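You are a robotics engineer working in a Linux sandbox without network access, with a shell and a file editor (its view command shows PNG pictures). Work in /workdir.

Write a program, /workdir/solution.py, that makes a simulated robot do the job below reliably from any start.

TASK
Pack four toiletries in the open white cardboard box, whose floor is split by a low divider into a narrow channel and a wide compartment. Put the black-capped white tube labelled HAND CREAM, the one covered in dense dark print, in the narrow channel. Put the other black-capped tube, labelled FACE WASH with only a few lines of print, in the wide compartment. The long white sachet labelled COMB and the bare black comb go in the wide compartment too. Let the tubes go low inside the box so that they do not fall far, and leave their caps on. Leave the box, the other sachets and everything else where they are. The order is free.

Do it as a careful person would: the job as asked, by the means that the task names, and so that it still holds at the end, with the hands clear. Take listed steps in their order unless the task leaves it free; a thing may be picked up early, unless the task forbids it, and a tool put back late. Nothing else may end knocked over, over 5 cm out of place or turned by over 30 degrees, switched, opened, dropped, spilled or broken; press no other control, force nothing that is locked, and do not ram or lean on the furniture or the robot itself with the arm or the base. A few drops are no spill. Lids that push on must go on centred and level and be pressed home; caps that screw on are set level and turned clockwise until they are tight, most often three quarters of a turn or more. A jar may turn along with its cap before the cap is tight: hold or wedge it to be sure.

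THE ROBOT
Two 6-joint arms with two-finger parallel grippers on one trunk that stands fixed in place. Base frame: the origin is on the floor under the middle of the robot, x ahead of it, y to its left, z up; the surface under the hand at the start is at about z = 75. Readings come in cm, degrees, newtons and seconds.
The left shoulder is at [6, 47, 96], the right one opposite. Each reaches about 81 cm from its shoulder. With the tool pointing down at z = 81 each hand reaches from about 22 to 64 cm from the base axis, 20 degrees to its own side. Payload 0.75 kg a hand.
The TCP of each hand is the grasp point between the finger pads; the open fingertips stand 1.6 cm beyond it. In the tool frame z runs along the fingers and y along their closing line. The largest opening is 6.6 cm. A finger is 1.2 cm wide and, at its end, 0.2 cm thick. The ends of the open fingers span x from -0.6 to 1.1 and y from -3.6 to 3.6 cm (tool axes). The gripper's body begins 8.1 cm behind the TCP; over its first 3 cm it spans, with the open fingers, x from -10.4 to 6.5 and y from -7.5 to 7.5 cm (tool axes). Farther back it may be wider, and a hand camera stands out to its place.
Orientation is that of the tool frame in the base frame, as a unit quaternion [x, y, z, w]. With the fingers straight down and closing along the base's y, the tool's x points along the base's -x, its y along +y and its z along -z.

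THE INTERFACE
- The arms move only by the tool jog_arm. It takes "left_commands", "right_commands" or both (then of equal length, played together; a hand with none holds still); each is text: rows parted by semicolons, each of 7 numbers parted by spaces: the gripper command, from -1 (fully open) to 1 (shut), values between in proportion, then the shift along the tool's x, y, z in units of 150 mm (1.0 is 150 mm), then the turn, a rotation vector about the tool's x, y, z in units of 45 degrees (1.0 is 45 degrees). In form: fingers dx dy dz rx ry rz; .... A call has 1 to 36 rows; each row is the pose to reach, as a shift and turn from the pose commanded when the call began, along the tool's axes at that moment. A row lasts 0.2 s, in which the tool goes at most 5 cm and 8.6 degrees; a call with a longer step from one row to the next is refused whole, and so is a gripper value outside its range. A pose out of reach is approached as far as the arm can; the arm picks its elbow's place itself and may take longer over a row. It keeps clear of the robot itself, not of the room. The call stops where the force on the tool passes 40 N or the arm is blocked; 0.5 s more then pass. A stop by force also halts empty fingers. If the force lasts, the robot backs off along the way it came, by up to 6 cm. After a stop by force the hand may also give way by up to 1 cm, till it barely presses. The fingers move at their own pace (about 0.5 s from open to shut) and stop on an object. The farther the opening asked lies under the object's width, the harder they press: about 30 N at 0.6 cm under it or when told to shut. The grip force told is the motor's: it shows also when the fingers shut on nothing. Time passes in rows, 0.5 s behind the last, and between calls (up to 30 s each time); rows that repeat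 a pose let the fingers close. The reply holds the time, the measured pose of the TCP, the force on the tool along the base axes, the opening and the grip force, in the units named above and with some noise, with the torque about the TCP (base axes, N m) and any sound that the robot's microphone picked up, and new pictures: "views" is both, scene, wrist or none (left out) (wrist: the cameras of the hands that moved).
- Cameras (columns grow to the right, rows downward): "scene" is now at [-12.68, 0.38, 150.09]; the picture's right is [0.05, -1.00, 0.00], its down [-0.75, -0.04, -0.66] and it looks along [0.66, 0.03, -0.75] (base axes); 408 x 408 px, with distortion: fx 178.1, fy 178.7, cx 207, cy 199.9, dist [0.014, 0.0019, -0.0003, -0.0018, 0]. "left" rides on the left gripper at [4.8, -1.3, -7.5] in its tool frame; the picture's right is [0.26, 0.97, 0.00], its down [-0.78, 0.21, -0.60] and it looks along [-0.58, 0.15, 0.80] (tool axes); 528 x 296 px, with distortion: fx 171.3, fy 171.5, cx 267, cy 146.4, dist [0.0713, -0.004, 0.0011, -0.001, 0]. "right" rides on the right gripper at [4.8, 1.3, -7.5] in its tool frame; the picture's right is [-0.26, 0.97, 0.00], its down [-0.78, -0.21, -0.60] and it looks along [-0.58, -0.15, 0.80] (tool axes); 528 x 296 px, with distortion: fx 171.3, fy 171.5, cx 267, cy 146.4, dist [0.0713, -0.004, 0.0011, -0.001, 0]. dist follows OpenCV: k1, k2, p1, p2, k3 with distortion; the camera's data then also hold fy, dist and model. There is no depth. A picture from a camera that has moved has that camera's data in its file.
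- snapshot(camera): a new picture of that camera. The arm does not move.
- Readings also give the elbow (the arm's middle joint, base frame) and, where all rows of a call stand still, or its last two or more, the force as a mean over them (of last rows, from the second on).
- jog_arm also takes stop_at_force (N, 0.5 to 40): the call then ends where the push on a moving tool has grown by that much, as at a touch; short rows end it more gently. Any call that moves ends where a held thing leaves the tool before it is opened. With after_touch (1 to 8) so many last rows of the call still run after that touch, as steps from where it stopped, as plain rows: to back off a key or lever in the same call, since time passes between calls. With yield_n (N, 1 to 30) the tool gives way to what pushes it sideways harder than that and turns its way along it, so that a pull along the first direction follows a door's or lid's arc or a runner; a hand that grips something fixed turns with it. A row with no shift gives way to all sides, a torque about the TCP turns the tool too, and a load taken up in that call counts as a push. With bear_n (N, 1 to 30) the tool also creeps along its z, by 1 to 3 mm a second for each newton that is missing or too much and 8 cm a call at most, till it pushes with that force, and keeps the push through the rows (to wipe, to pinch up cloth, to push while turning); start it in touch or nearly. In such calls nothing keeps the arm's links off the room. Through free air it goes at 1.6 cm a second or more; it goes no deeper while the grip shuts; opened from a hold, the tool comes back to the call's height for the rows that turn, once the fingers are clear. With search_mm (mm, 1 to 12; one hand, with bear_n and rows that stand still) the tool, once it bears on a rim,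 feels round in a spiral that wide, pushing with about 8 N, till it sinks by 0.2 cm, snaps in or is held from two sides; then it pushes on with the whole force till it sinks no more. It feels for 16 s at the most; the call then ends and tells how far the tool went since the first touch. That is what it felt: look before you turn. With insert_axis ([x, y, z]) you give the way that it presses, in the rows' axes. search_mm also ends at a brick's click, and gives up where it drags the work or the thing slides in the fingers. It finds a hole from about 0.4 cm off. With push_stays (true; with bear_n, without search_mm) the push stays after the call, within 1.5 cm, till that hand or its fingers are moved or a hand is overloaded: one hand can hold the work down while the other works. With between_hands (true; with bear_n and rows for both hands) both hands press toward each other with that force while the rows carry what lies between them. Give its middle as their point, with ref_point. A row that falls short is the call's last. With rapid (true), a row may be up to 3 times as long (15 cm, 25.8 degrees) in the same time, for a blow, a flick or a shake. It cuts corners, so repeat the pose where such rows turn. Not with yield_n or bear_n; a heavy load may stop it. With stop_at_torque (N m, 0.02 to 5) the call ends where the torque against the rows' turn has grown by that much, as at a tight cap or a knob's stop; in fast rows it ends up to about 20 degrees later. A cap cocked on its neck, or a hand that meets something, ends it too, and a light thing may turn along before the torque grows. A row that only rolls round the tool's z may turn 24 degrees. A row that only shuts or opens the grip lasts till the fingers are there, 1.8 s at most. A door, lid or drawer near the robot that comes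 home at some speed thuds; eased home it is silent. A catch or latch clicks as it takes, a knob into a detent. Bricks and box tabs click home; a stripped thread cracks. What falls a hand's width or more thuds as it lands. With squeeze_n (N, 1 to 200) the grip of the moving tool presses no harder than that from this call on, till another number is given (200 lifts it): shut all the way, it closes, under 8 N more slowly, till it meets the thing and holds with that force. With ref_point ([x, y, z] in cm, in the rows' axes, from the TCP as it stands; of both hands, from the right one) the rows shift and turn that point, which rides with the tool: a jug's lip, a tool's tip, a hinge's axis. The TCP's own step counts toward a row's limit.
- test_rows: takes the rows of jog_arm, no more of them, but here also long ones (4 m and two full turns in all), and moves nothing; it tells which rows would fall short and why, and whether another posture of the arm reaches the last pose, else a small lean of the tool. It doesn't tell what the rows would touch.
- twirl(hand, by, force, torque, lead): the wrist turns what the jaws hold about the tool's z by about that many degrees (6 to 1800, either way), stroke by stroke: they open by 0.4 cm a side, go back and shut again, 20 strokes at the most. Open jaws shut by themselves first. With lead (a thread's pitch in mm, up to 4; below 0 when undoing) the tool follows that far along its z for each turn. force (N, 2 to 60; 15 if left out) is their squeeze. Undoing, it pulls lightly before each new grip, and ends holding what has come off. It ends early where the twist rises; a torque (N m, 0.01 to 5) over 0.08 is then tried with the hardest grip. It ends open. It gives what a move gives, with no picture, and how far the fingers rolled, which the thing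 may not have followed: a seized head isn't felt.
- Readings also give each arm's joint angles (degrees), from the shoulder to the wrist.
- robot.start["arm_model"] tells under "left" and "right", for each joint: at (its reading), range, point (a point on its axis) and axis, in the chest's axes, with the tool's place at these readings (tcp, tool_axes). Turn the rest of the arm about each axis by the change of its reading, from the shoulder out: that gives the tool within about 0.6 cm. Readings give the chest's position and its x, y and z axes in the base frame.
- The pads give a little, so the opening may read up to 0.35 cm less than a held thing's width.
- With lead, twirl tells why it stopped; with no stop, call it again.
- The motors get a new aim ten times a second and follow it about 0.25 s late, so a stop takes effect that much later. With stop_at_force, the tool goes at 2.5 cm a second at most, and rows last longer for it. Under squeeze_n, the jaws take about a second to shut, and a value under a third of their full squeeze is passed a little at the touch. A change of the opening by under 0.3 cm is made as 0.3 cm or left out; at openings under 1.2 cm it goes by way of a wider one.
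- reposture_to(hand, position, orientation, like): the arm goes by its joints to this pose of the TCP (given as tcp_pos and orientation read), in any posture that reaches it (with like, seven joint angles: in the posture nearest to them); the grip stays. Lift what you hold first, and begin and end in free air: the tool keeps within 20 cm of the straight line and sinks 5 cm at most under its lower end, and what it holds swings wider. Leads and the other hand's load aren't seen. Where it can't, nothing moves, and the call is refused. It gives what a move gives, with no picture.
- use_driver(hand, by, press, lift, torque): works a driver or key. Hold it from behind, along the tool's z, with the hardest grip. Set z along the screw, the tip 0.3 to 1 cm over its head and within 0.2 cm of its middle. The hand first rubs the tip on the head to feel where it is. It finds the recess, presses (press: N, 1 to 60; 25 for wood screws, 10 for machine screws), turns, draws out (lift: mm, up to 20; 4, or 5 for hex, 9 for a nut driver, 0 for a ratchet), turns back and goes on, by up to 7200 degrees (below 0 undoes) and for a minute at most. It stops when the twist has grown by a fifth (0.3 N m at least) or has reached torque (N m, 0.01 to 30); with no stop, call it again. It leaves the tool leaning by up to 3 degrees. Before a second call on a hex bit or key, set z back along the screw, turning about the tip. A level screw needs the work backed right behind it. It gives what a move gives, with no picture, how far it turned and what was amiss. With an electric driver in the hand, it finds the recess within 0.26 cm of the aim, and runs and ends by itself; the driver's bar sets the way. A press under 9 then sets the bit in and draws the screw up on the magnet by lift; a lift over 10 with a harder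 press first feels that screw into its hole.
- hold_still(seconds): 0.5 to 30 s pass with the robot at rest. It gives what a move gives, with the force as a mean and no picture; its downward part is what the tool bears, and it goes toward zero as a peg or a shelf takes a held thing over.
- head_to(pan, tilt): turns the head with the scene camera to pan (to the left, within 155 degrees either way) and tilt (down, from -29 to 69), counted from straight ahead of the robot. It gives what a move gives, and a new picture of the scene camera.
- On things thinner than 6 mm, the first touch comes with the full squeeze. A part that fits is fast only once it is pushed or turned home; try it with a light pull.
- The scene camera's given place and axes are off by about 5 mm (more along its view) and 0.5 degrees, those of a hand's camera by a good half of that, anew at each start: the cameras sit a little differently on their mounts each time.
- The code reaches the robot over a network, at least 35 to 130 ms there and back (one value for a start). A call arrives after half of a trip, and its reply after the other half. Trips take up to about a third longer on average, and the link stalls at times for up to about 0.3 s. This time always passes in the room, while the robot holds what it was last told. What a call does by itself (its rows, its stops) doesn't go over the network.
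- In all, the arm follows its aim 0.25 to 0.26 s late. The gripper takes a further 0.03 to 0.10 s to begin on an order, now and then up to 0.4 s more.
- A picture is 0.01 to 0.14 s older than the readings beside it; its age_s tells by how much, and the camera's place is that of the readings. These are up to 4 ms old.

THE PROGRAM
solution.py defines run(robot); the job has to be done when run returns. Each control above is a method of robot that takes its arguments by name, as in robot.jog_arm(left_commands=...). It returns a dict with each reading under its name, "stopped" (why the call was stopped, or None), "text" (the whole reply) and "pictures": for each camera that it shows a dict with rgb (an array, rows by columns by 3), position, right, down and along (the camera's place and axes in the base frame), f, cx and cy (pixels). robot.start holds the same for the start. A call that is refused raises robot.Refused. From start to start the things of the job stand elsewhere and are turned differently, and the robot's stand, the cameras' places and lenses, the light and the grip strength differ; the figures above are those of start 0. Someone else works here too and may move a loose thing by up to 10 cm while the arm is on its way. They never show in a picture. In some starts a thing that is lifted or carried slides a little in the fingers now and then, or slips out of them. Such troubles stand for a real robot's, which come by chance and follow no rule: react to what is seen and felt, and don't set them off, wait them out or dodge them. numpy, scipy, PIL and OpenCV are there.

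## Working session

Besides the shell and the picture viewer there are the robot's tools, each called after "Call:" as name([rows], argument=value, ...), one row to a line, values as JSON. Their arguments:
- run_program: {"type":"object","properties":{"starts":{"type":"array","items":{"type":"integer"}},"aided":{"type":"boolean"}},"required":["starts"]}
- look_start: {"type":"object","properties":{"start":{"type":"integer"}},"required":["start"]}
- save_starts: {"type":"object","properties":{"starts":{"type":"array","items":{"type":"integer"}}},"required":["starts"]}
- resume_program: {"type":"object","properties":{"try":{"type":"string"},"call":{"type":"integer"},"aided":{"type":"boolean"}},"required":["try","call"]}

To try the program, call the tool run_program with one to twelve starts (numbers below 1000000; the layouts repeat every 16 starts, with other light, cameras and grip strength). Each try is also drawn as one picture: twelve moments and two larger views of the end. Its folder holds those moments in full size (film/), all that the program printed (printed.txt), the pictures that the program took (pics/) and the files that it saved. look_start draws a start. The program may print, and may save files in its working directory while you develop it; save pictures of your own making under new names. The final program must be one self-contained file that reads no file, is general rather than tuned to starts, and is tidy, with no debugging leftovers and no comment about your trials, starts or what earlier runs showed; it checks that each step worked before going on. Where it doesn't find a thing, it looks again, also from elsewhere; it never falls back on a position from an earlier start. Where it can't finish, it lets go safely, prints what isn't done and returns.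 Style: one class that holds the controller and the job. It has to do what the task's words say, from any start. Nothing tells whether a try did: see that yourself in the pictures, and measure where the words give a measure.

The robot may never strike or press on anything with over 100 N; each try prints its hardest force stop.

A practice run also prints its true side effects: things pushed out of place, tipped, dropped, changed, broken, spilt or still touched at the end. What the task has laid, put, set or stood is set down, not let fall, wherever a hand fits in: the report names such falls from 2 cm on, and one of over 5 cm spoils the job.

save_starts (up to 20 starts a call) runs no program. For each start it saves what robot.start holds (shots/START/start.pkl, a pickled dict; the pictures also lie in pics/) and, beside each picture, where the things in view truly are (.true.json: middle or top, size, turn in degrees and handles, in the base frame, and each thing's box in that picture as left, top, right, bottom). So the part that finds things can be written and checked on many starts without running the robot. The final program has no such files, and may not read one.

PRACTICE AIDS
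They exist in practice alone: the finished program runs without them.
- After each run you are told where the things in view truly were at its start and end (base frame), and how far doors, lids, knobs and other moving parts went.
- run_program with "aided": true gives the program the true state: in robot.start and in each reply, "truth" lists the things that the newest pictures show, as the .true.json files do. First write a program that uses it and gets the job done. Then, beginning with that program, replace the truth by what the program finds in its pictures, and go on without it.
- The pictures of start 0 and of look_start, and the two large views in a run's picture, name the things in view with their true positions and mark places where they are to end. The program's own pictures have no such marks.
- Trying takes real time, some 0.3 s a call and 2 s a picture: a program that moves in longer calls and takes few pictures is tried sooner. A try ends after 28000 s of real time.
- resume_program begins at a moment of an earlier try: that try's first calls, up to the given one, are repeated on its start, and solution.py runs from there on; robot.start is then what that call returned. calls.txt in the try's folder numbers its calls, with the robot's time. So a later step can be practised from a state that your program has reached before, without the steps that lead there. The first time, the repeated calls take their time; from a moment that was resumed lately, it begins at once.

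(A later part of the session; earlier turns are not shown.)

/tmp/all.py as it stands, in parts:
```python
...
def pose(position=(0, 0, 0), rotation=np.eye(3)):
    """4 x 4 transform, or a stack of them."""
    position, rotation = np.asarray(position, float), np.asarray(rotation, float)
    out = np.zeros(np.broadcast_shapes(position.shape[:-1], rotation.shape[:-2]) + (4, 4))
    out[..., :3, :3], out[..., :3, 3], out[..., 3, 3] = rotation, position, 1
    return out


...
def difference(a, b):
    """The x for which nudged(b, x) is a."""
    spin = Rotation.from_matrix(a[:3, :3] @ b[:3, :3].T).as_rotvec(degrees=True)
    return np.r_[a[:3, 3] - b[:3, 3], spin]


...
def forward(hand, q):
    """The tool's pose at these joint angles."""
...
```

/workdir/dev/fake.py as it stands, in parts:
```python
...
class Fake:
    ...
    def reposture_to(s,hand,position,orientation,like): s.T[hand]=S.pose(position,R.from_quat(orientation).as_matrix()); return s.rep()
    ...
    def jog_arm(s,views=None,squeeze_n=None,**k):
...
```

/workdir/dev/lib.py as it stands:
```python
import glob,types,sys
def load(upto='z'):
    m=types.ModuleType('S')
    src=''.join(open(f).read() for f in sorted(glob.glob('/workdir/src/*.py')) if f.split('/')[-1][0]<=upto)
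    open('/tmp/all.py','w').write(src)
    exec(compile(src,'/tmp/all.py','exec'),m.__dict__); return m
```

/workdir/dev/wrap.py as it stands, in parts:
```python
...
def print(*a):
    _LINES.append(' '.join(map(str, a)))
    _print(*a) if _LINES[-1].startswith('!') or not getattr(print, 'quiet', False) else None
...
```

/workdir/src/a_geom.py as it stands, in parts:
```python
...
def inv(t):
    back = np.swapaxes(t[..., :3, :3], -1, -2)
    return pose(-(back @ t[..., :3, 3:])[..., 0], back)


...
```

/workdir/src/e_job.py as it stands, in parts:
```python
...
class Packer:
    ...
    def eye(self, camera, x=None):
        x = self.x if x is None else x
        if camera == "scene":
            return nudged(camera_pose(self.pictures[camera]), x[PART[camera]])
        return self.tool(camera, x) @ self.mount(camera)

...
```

```bash
cd /workdir && cat > dev/m2.py <<'E'
import pickle,sys,numpy as np; sys.path.insert(0,'dev')
import lib; G=lib.load('d')
np.set_printoptions(precision=2,suppress=True,linewidth=220,sign=' ',floatmode='fixed')
from scipy.spatial.transform import Rotation as R
def tau(h,r):
    q=np.delete(r[h+'_joint angles'],2); T=G.forward(h,q)
    J=np.array([G.difference(G.forward(h,q+.01*e),T)/.01 for e in np.eye(6)])
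    return -(J[:,:3]@r[h+'_force']*.573+J[:,3:]@r[h+'_ft_torque'])
if __name__=='__main__':
  D=pickle.load(open(f'runs/{sys.argv[1]}/log.pkl','rb')); L=D['log']
  a,b=int(sys.argv[2]),int(sys.argv[3])
  for h,q0,c0,aims,q1,n in D['moves']:
    r=L[n][2]
    T=G.pose(r[h+'_tcp_pos'],R.from_quat(r[h+'_orientation']).as_matrix())
    if a<=n<=b: print(n,h[0],'q',q1[1:3].round(),'dq',np.clip(q1-q0,-9,9).round(1),'lead',aims[-1]-q1,'tau',tau(h,r),'fk',G.difference(T,G.forward(h,q1))[:3])
E
python3 dev/m2.py 007_start1 4 70 | sed 's/0 / /g'
```

```text
4 l q [ 10.0  76.00] dq [ 9.0  9.0 -9.0 -9.0 -9.0  9.00] lead [ 0.43 -0.1 -0.97 -0.64 -0.47  0.64] tau [ 1.42 -1.3 -5.66 -0.2 -4.23 -0.02] fk [ 0.01 -0.05  0.04]
5 l q [ 10.0  76.00] dq [ 0.2  0.3 -0.5 -0.2 -0.1  0.20] lead [ 0.23 -0.4 -0.47 -0.44 -0.37  0.44] tau [ 1.15 -1.66 -5.98 -0.37 -4.17 -0.03] fk [-0.02  0.03 -0.02]
6 l q [ 44.0  35.00] dq [-9.0  9.0 -9.0  9.0  9.0 -9.00] lead [-0.18 -0.18 -0.91  0.25  0.38 -0.25] tau [-0.29 -4.02 -7.27 -0.04 -6.17 -0.03] fk [ 0.01 -0.01 -0.04]
7 l q [ 44.0  35.00] dq [ 0.0  0.0  0.0  0.0  0.0  0.00] lead [-0.18 -0.18 -0.91  0.25  0.38 -0.25] tau [-1.01 -3.65 -7.04 -0.26 -6.13 -0.10] fk [ 0.01 -0.01 -0.03]
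8 l q [ 31.0  82.00] dq [ 9.0 -9.0  9.0 -0.2 -9.0  9.00] lead [-0.02 -0.26  0.24 -0.11 -0.49  0.42] tau [ 0.43  2.4  1.97  0.1  0.09 -0.00] fk [ 0.01  0.02  0.01]
9 l q [ 31.0  82.00] dq [ 0.0  0.0  0.1  0.0 -0.1  0.00] lead [-0.02 -0.26  0.14 -0.11 -0.39  0.42] tau [ 0.23  3.02  2.54 -0.01  0.26  0.01] fk [ 0.03 -0.01  0.01]
1 l q [  20.0  107.00] dq [-9.0 -9.0  9.0 -0.2 -9.0 -9.00] lead [-0.2 -2.45  0.44 -0.01 -0.47 -0.19] tau [-0.07  0.04  5.54 -0.09  3.28 -0.06] fk [-0.05 -0.03 -0.03]
11 l q [  20.0  107.00] dq [ 0.0 -0.1  0.2  0.0 -0.1 -0.10] lead [-0.2 -2.35  0.24 -0.01 -0.37 -0.09] tau [-0.18 -0.17  5.1 -0.16  3.03 -0.07] fk [-0.02  0.0 -0.01]
12 l q [  12.0  118.00] dq [-5.1 -8.3  9.0  8.9  2.1  9.00] lead [-0.06 -2.09  0.11  0.0 -0.02  0.48] tau [ 0.05 -0.1  4.89 -0.26  3.05  0.05] fk [ 0.02 -0.02  0.04]
13 l q [  12.0  118.00] dq [ 0.0  0.0  0.0  0.0  0.0  0.00] lead [-0.06 -2.09  0.11  0.0 -0.02  0.48] tau [ 0.04 -0.13  4.66 -0.16  3.12  0.07] fk [ 0.02 -0.01  0.04]
14 l q [  19.0  120.00] dq [ 0.4  7.1  2.1  0.7 -8.4 -1.30] lead [ 0.08 -0.06  0.23  0.09 -0.32  0.08] tau [ 0.34  2.44  2.26  0.08  0.06  0.04] fk [ 0.02  0.0  0.03]
15 l q [  19.0  120.00] dq [-0.1  0.1 -0.3 -0.5 -0.1  0.60] lead [-0.32 -1.7 -0.47 -0.01 -0.14  0.08] tau [-0.37 -2.33 -3.0  0.09 -0.87  0.05] fk [ 0.02 -0.04  0.05]
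16 l q [  19.0  120.00] dq [-0.1  0.0  0.0  0.1  0.0  0.00] lead [-0.22 -1.7 -0.47 -0.11 -0.14  0.08] tau [-0.52 -1.32 -0.04 -0.13  0.14  0.01] fk [ 0.04 -0.03  0.05]
17 l q [  22.0  120.00] dq [ 0.2  3.7  0.7  1.0 -3.9 -1.30] lead [ 0.22 -0.16  0.3 -0.12 -0.48  0.10] tau [ 0.32  2.55  2.29  0.09  0.12  0.06] fk [ 0.03 -0.01  0.00]
18 l q [  22.0  120.00] dq [ 0.2  0.1  0.0 -0.5 -0.5  0.40] lead [-0.01 -1.8 -0.7 -0.22 -0.08  0.29] tau [ 0.16 -2.69 -2.36  0.18 -0.6 -0.01] fk [ 0.05  0.0  0.02]
19 l q [  22.0  120.00] dq [-0.4 -0.3 -0.2  0.6  0.6  0.00] lead [-0.08 -2.3 -0.65 -0.22  0.2  0.28] tau [-0.59 -3.89 -2.85  0.15  0.07  0.09] fk [ 0.05 -0.02  0.03]
2 l q [  22.0  120.00] dq [ 0.2 -0.3 -0.1 -0.5 -0.4  0.10] lead [ 0.22 -2.2 -0.5 -0.31 -0.2  0.17] tau [ 0.5 -2.47 -0.59  0.21  0.26 -0.03] fk [ 0.03 -0.03  0.02]
21 l q [  24.0  120.00] dq [ 0.3  2.2  0.4  0.3 -1.9 -0.30] lead [-0.11  0.38  0.32  0.3 -0.62 -0.55] tau [ 0.28  5.68  4.24 -0.2  0.17 -0.01] fk [-0.01  0.02  0.01]
22 l q [  24.0  120.00] dq [-0.1  0.0  0.0  0.2  0.0  0.00] lead [-0.48 -1.16 -0.68  0.11 -0.85 -0.81] tau [-0.52 -1.06 -3.86 -0.18 -2.24 -0.22] fk [-0.0  0.0 -0.01]
23 l q [  24.0  120.00] dq [-0.5  0.0 -0.2  0.1 -0.8 -0.60] lead [ 0.02 -1.16 -0.48  0.01 -0.05 -0.21] tau [ 0.12 -0.43 -0.07 -0.03 -0.26 -0.02] fk [-0.01  0.01  0.02]
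24 l q [  16.0  119.00] dq [ 0.4 -7.8 -1.2 -1.6  9.0  2.10] lead [ 0.12 -2.38 -0.65 -0.14  0.32  0.23] tau [ 0.44 -3.55 -2.47  0.31  0.43 -0.06] fk [ 0.03 -0.01  0.00]
25 l q [  16.0  119.00] dq [ 0.0  0.0 -0.2  0.0  0.2  0.00] lead [ 0.12 -2.38 -0.45 -0.14  0.12  0.23] tau [ 0.28 -3.26 -2.05  0.28  0.58  0.01] fk [ 0.02  0.0 -0.01]
26 l q [ 52.0  27.00] dq [-3.3  9.0 -9.0 -9.0  9.0 -1.60] lead [-0.11 -0.32 -1.11 -0.36  0.18 -0.14] tau [ 2.3 -3.87 -6.22 -0.12 -6.03 -0.03] fk [ 0.0 -0.04  0.04]
27 l q [ 52.0  27.00] dq [ 0.0  0.1 -0.3 -0.1  0.1 -0.10] lead [-0.11 -0.42 -0.81 -0.26  0.08 -0.04] tau [ 2.04 -4.0 -6.44 -0.29 -6.32 -0.02] fk [-0.02 -0.04 -0.03]
28 l q [ 55.0  26.00] dq [ 0.2  2.3 -0.6  0.6 -2.1  1.10] lead [ 0.17 -0.54 -0.62 -0.14 -0.3  0.44] tau [ 1.9 -2.45 -4.72  0.24 -5.29  0.05] fk [ 0.02  0.05  0.02]
29 l q [ 55.0  28.00] dq [ 0.0 -0.2  1.3 -0.6  0.3  0.50] lead [ 0.09 -1.9 -0.64 -0.15  0.19  0.07] tau [-0.53 -0.38  1.37 -0.13  2.27 -0.02] fk [ 0.01  0.04 -0.06]
3 l q [ 55.0  26.00] dq [-0.1  0.3 -2.1  0.3  0.2 -0.70] lead [-0.23 -3.1  0.38  0.15 -0.81  0.04] tau [ 0.09 -4.28 -3.17 -0.45 -1.41 -0.09] fk [ 0.05  0.02 -0.01]
31 l q [ 55.0  27.00] dq [-0.2 -0.2  1.2  0.2 -0.8  0.40] lead [-0.01 -3.01  0.28 -0.65 -0.42  0.24] tau [-2.53  2.39  5.8 -0.32  6.63  0.08] fk [ 0.01 -0.02 -0.01]
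32 l q [ 62.0  27.00] dq [ 0.1  7.5  0.3 -0.3 -7.3  3.00] lead [ 0.1 -0.51 -0.23 -0.21 -0.4  0.33] tau [ 1.46 -1.17 -2.95  0.14 -3.56  0.01] fk [ 0.05  0.02  0.03]
33 l q [ 62.0  27.00] dq [ 0.2  0.1  0.2  0.6  0.1  0.20] lead [ 0.16 -2.18  0.61  0.08 -0.49  0.17] tau [ 0.69 -2.03 -1.88  0.03 -1.08  0.02] fk [ 0.0 -0.05  0.06]
34 l q [ 62.0  28.00] dq [-0.1 -0.1  1.0 -0.4 -0.5 -0.40] lead [-0.24 -3.08 -0.22 -0.12 -0.09 -0.06] tau [-2.67  2.7  6.52 -0.23  7.25 -0.03] fk [ 0.03  0.0  0.07]
35 l q [ 62.0  27.00] dq [-0.1  0.1 -1.0  0.3  0.7  0.40] lead [-0.13 -3.18 -0.38  0.17  0.1  0.14] tau [ 0.64 -4.58 -2.7 -0.3 -0.37 -0.01] fk [ 0.01  0.03 -0.01]
36 l q [ 62.0  27.00] dq [ 0.0  0.0  0.0  0.0  0.0  0.00] lead [-0.13 -3.18 -0.38  0.17  0.1  0.14] tau [-0.16 -5.59 -3.31 -0.68 -0.52 -0.02] fk [ 0.02  0.03 -0.00]
37 l q [ 64.0  35.00] dq [ 0.0  1.4  7.7  0.7 -9.0  2.20] lead [-0.14 -0.35  0.04 -0.2 -0.39  0.16] tau [-0.66  3.24  2.67  0.32  1.14  0.00] fk [ 0.01 -0.0  0.02]
38 l q [ 64.0  35.00] dq [ 0.0  0.0 -0.3 -0.6 -0.2 -0.50] lead [-0.16 -1.91 -0.63 -0.21 -0.2  0.07] tau [-0.37 -0.37  0.96 -0.16  1.32  0.02] fk [ 0.05  0.05 -0.02]
39 l q [ 64.0  34.00] dq [-0.1  0.1 -0.4  0.5  0.7  0.40] lead [-0.08 -2.93 -0.31 -0.11 -0.11  0.27] tau [-0.92  0.03  3.05  0.05  3.9  0.01] fk [-0.02 -0.05  0.05]
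41 l q [ 64.0  36.00] dq [ 0.1  0.4  1.5 -0.2 -1.0  0.00] lead [ 0.23 -3.41 -0.73 -0.51  0.09  0.24] tau [ 1.0 -1.63 -4.33 -0.1 -4.36 -0.02] fk [ 0.0 -0.02  0.02]
42 l q [ 64.0  36.00] dq [-0.3 -0.3  0.0 -0.5  0.1 -0.10] lead [ 0.3  0.3  0.0  0.5 -0.1  0.10] tau [ 1.95  0.96 -3.21  0.63 -4.57  0.02] fk [-0.01 -0.04  0.05]
43 r q [-27.0 119.00] dq [ 0.0  0.0  0.0  0.0  0.0  0.00] lead [ 0.04 -1.05  0.09  0.0 -0.24  0.24] tau [-0.2 -0.03 -0.86 -0.26 -0.09 -0.01] fk [-0.02  0.0 -0.03]
45 l q [ 50.0  35.00] dq [ 9.0 -9.0 -0.7  9.0  9.0  1.90] lead [  8.67  -1.86  17.26   9.05 -17.4   3.76] tau [ 0.08  2.27  1.07  0.14 -0.18 -0.03] fk [-0.02  0.01  0.03]
46 l q [ 50.0  35.00] dq [ 0.0  0.0  0.0  0.0  0.0  0.00] lead [ 0.0  0.0  0.0  0.0  0.0  0.00] tau [-0.47  3.07  2.1 -0.05  0.51 -0.02] fk [-0.02  0.01  0.02]
47 r q [-27.0 119.00] dq [ 0.0  0.0  0.0  0.0  0.0  0.00] lead [ 0.04 -1.05  0.09  0.0 -0.24  0.24] tau [ 0.22 -0.14 -1.08  0.12 -0.13 -0.01] fk [-0.02  0.0 -0.03]
48 l q [-29.0 119.00] dq [-9.0 -9.0  9.0  7.8 -8.7 -9.00] lead [-0.3 -0.6 -0.07 -0.09 -0.37 -0.39] tau [-0.12  0.19  4.3 -0.26  1.85 -0.08] fk [ 0.01  0.0  0.01]
49 r q [ 17.0  82.00] dq [ 9.0  9.0 -9.0  0.5 -7.0 -9.00] lead [ 0.45 -0.44 -0.66 -0.55 -0.58 -0.04] tau [-0.0 -1.14 -4.61 -0.04 -3.24 -0.06] fk [ 0.03  0.01  0.03]
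5 r q [ 17.0  82.00] dq [ 0.1  0.1 -0.1  0.0 -0.1  0.00] lead [ 0.35 -0.54 -0.56 -0.55 -0.48 -0.04] tau [ 0.3 -0.66 -4.34  0.13 -3.28 -0.01] fk [ 0.05  0.01  0.01]
51 r q [ 52.0  32.00] dq [-0.1  9.0 -9.0  4.9  2.5 -9.00] lead [ 0.01 -0.45 -1.28 -0.27  0.29  0.18] tau [ 0.01  0.65 -0.75  0.08 -1.54  0.02] fk [-0.04  0.06  0.02]
52 r q [ 52.0  32.00] dq [ 0.0  0.0  0.0  0.0 -0.1  0.00] lead [ 0.01 -0.45 -1.28 -0.27  0.39  0.18] tau [-0.5  0.8 -0.67 -0.1 -1.55 -0.02] fk [-0.04  0.05  0.03]
53 r q [ 34.0  81.00] dq [ 7.0 -9.0  9.0 -7.3 -9.0 -9.00] lead [ 0.16 -0.3 -0.15 -0.58 -0.18  0.56] tau [ 0.06  2.87  2.41  0.01  0.29 -0.01] fk [ 0.01 -0.02 -0.03]
54 r q [ 34.0  81.00] dq [ 0.0  0.0  0.1  0.0 -0.2  0.00] lead [ 0.16 -0.3 -0.25 -0.58  0.02  0.56] tau [ 0.2  2.88  2.42  0.06  0.26 -0.00] fk [ 0.0 -0.03 -0.03]
55 r q [-28.0 119.00] dq [-9.0 -9.0  9.0  2.7  9.0  9.00] lead [-0.37 -1.82  0.39  0.18  0.01  0.23] tau [-0.07  0.44  3.7  0.01  2.38  0.04] fk [ 0.03 -0.01 -0.03]
56 l q [ 61.0  33.00] dq [ 9.0  9.0 -9.0 -9.0 -9.0  9.00] lead [ 0.04 -0.65  0.42 -0.32 -0.94  0.23] tau [ 2.57 -4.66 -7.41 -0.31 -6.63 -0.04] fk [ 0.03  0.03 -0.02]
57 l q [ 61.0  32.00] dq [ 0.0  0.2 -0.4 -0.1  0.0  0.00] lead [ 0.04 -0.85  0.82 -0.22 -0.94  0.23] tau [ 2.53 -4.02 -7.17 -0.23 -6.68  0.02] fk [ 0.02  0.0 -0.03]
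58 l q [ 64.0  37.00] dq [ 0.1  2.9  4.4 -1.2 -6.7  2.80] lead [-0.01 -0.42  0.64  0.14 -0.58 -0.29] tau [-0.07  4.39  3.26  0.47  1.18  0.01] fk [-0.0  0.03 -0.01]
59 l q [ 64.0  36.00] dq [ 0.0  0.0 -0.6  0.4  0.7 -0.80] lead [-0.06 -1.98 -0.1  0.33 -0.1 -0.08] tau [ 1.15 -4.84 -5.53 -0.38 -3.72  0.00] fk [ 0.03  0.01 -0.00]
6 l q [ 64.0  35.00] dq [ 0.0  0.0 -0.7  0.4  0.5  0.00] lead [-0.12 -2.95  1.61 -0.04 -1.4  0.52] tau [ 0.82 -4.85 -5.05 -0.37 -3.13  0.06] fk [ 0.07 -0.01 -0.01]
61 l q [ 64.0  37.00] dq [-0.1  0.0  1.2 -0.6 -1.1  0.40] lead [-0.07 -2.98  0.86 -0.07 -0.7  0.35] tau [-1.27 -0.42  2.18 -0.25  2.96 -0.02] fk [-0.04  0.0 -0.02]
62 l q [ 64.0  37.00] dq [ 0.0  0.0  0.0  0.0  0.0  0.30] lead [-0.07 -2.98  0.86 -0.07 -0.7  0.05] tau [-1.01 -1.71  1.18 -0.33  2.55 -0.03] fk [-0.02  0.0 -0.01]
63 l q [ 66.0  37.00] dq [ 0.3  2.2  0.8 -0.4 -1.9  0.90] lead [ 0.17 -0.97  1.16 -0.16 -1.17  0.25] tau [ 1.24 -2.68 -5.59 -0.28 -5.11  0.01] fk [-0.01  0.0  0.04]
64 l q [ 66.0  37.00] dq [ 0.0  0.0 -0.1  0.2  0.0  0.10] lead [ 0.1 -2.52  1.31  0.24 -1.28  0.10] tau [ 1.65 -4.77 -5.49 -0.29 -3.66  0.01] fk [-0.07  0.02 -0.08]
65 l q [ 66.0  37.00] dq [ 0.0  0.0  0.1  0.1 -0.3 -0.20] lead [ 0.02 -3.52  1.21  0.07 -0.98 -0.24] tau [-2.59  2.15  6.57  0.11  6.4  0.00] fk [-0.04 -0.02 -0.01]
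67 l q [ 66.0  38.00] dq [ 0.1 -0.1  0.2 -0.2  0.0  0.00] lead [-0.16 -3.42  1.01 -0.26 -0.99 -0.19] tau [ 0.31  2.74  0.17  0.24 -1.29 -0.01] fk [ 0.05  0.04 -0.03]
68 l q [ 66.0  38.00] dq [-0.2  0.0  0.0 -0.2  0.6 -0.40] lead [ 0.2  0.0  0.0  0.2 -0.6  0.40] tau [ 0.16  6.09  2.66  0.46 -0.29  0.02] fk [-0.02 -0.02  0.04]
69 r q [-28.0 119.00] dq [ 0.0  0.0  0.0  0.0  0.0  0.00] lead [-0.17 -1.82  0.19  0.18  0.11  0.23] tau [ 0.03 -0.18 -1.28  0.0 -0.39 -0.03] fk [ 0.01  0.02  0.04]
```

```bash
cd /workdir && cat src/a_geom.py src/b_things.py src/c_arm.py > solution.py && cat >> solution.py <<'E'

import pickle
def run(robot):
    h='left'; out=[]
    for q4 in (28,38,55,100):
        q2=(97-q4/2-21) if q4<90 else 25
        q=np.array([15,q2,q4,0,150-q2-q4,15.])
        def reset(q):
            T=forward(h,q)
            r=robot.reposture_to(hand=h,position=T[:3,3].tolist(),orientation=Rotation.from_matrix(T[:3,:3]).as_quat().tolist(),like=np.insert(q,2,0).tolist())
            out.append(('re',q.copy(),{k:v for k,v in r.items() if k.startswith(h) or k in('stopped','time_s')}))
        reset(q)
        for j,st,seq in ((1,.6,(-8,9,-3)),(2,.5,(5,-9,4)),(4,.4,(4,-8,4)),(0,.3,(3,-6,3)),(3,.3,(3,-6,3)),(5,.3,(3,-6,3))):
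            if j in (3,5) and q4!=38: continue
            for n in seq:
                for _ in range(abs(n)):
                    q1=q.copy(); q1[j]+=st*np.sign(n)
                    d=inv(forward(h,q))@forward(h,q1)
                    row=np.r_[-1,d[:3,3]/15,Rotation.from_matrix(d[:3,:3]).as_rotvec(degrees=True)/45]
                    r=robot.jog_arm(left_commands=' '.join('%.7f'%v for v in row)); q=q1
                    out.append((j,q.copy(),{k:v for k,v in r.items() if k.startswith(h) or k in('stopped','time_s')}))
                    if r['stopped'] or 'out of reach' in r['text']: reset(q)
    pickle.dump(out,open('exp.pkl','wb'))
E
```

```text
(no output)
```

Call:
run_program(starts=[1])

```text
start 1: the program ran to its end; ended at 225 s after 292 calls; force stops 0; side effects: none; picture: runs/008_start1/film.png
truly, at the start (base frame, cm): hand cream tube middle [27.0, 25.0, 75.9], turned -90.0 degrees; narrow box compartment top [56.7, 19.9, 75.3], turned -93.0 degrees; face wash tube middle [37.0, 14.1, 75.9], turned -92.0 degrees; wide box compartment top [56.1, 6.8, 75.3], turned -93.0 degrees; comb sachet middle [32.0, 3.0, 75.5], turned 0.0 degrees; comb middle [33.1, -12.7, 75.2], turned 73.0 degrees; tube cap middle [42.2, 13.9, 76.3], turned -92.0 degrees; tube cap middle [21.8, 25.0, 76.3], turned -90.0 degrees; white box middle [56.2, 10.0, 82.5], turned -93.0 degrees; thick USB cable middle [67.0, 31.6, 75.9]
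truly, at the end (base frame, cm): hand cream tube middle [27.0, 25.0, 75.9], turned -90.0 degrees; narrow box compartment top [58.8, 24.5, 75.7], turned -97.0 degrees; face wash tube middle [37.0, 14.1, 75.9], turned -92.0 degrees; comb sachet middle [32.0, 3.0, 75.5], turned 0.0 degrees; comb middle [33.1, -12.7, 75.2], turned 73.0 degrees; thick USB cable middle [66.7, 32.8, 75.8]; battery charger plug middle [73.9, 29.9, 75.5], turned 100.0 degrees; white box middle [57.7, 14.5, 82.7], turned -97.0 degrees; battery charger cord middle [77.1, 35.2, 76.1]; thick USB cable USB-A plug middle [79.4, 26.8, 78.4], turned -51.0 degrees; battery charger middle [79.3, 26.9, 76.5], turned 178.0 degrees; tube cap middle [42.2, 13.9, 76.3], turned -92.0 degrees; long crested dental kit sachet middle [89.6, 24.8, 77.9], turned -59.0 degrees; plain dental kit sachet middle [88.4, 18.4, 77.3], turned -65.0 degrees; bluish dental kit sachet middle [82.9, 8.7, 78.6], turned -36.0 degrees; tube cap middle [21.8, 25.0, 76.3], turned -90.0 degrees
```

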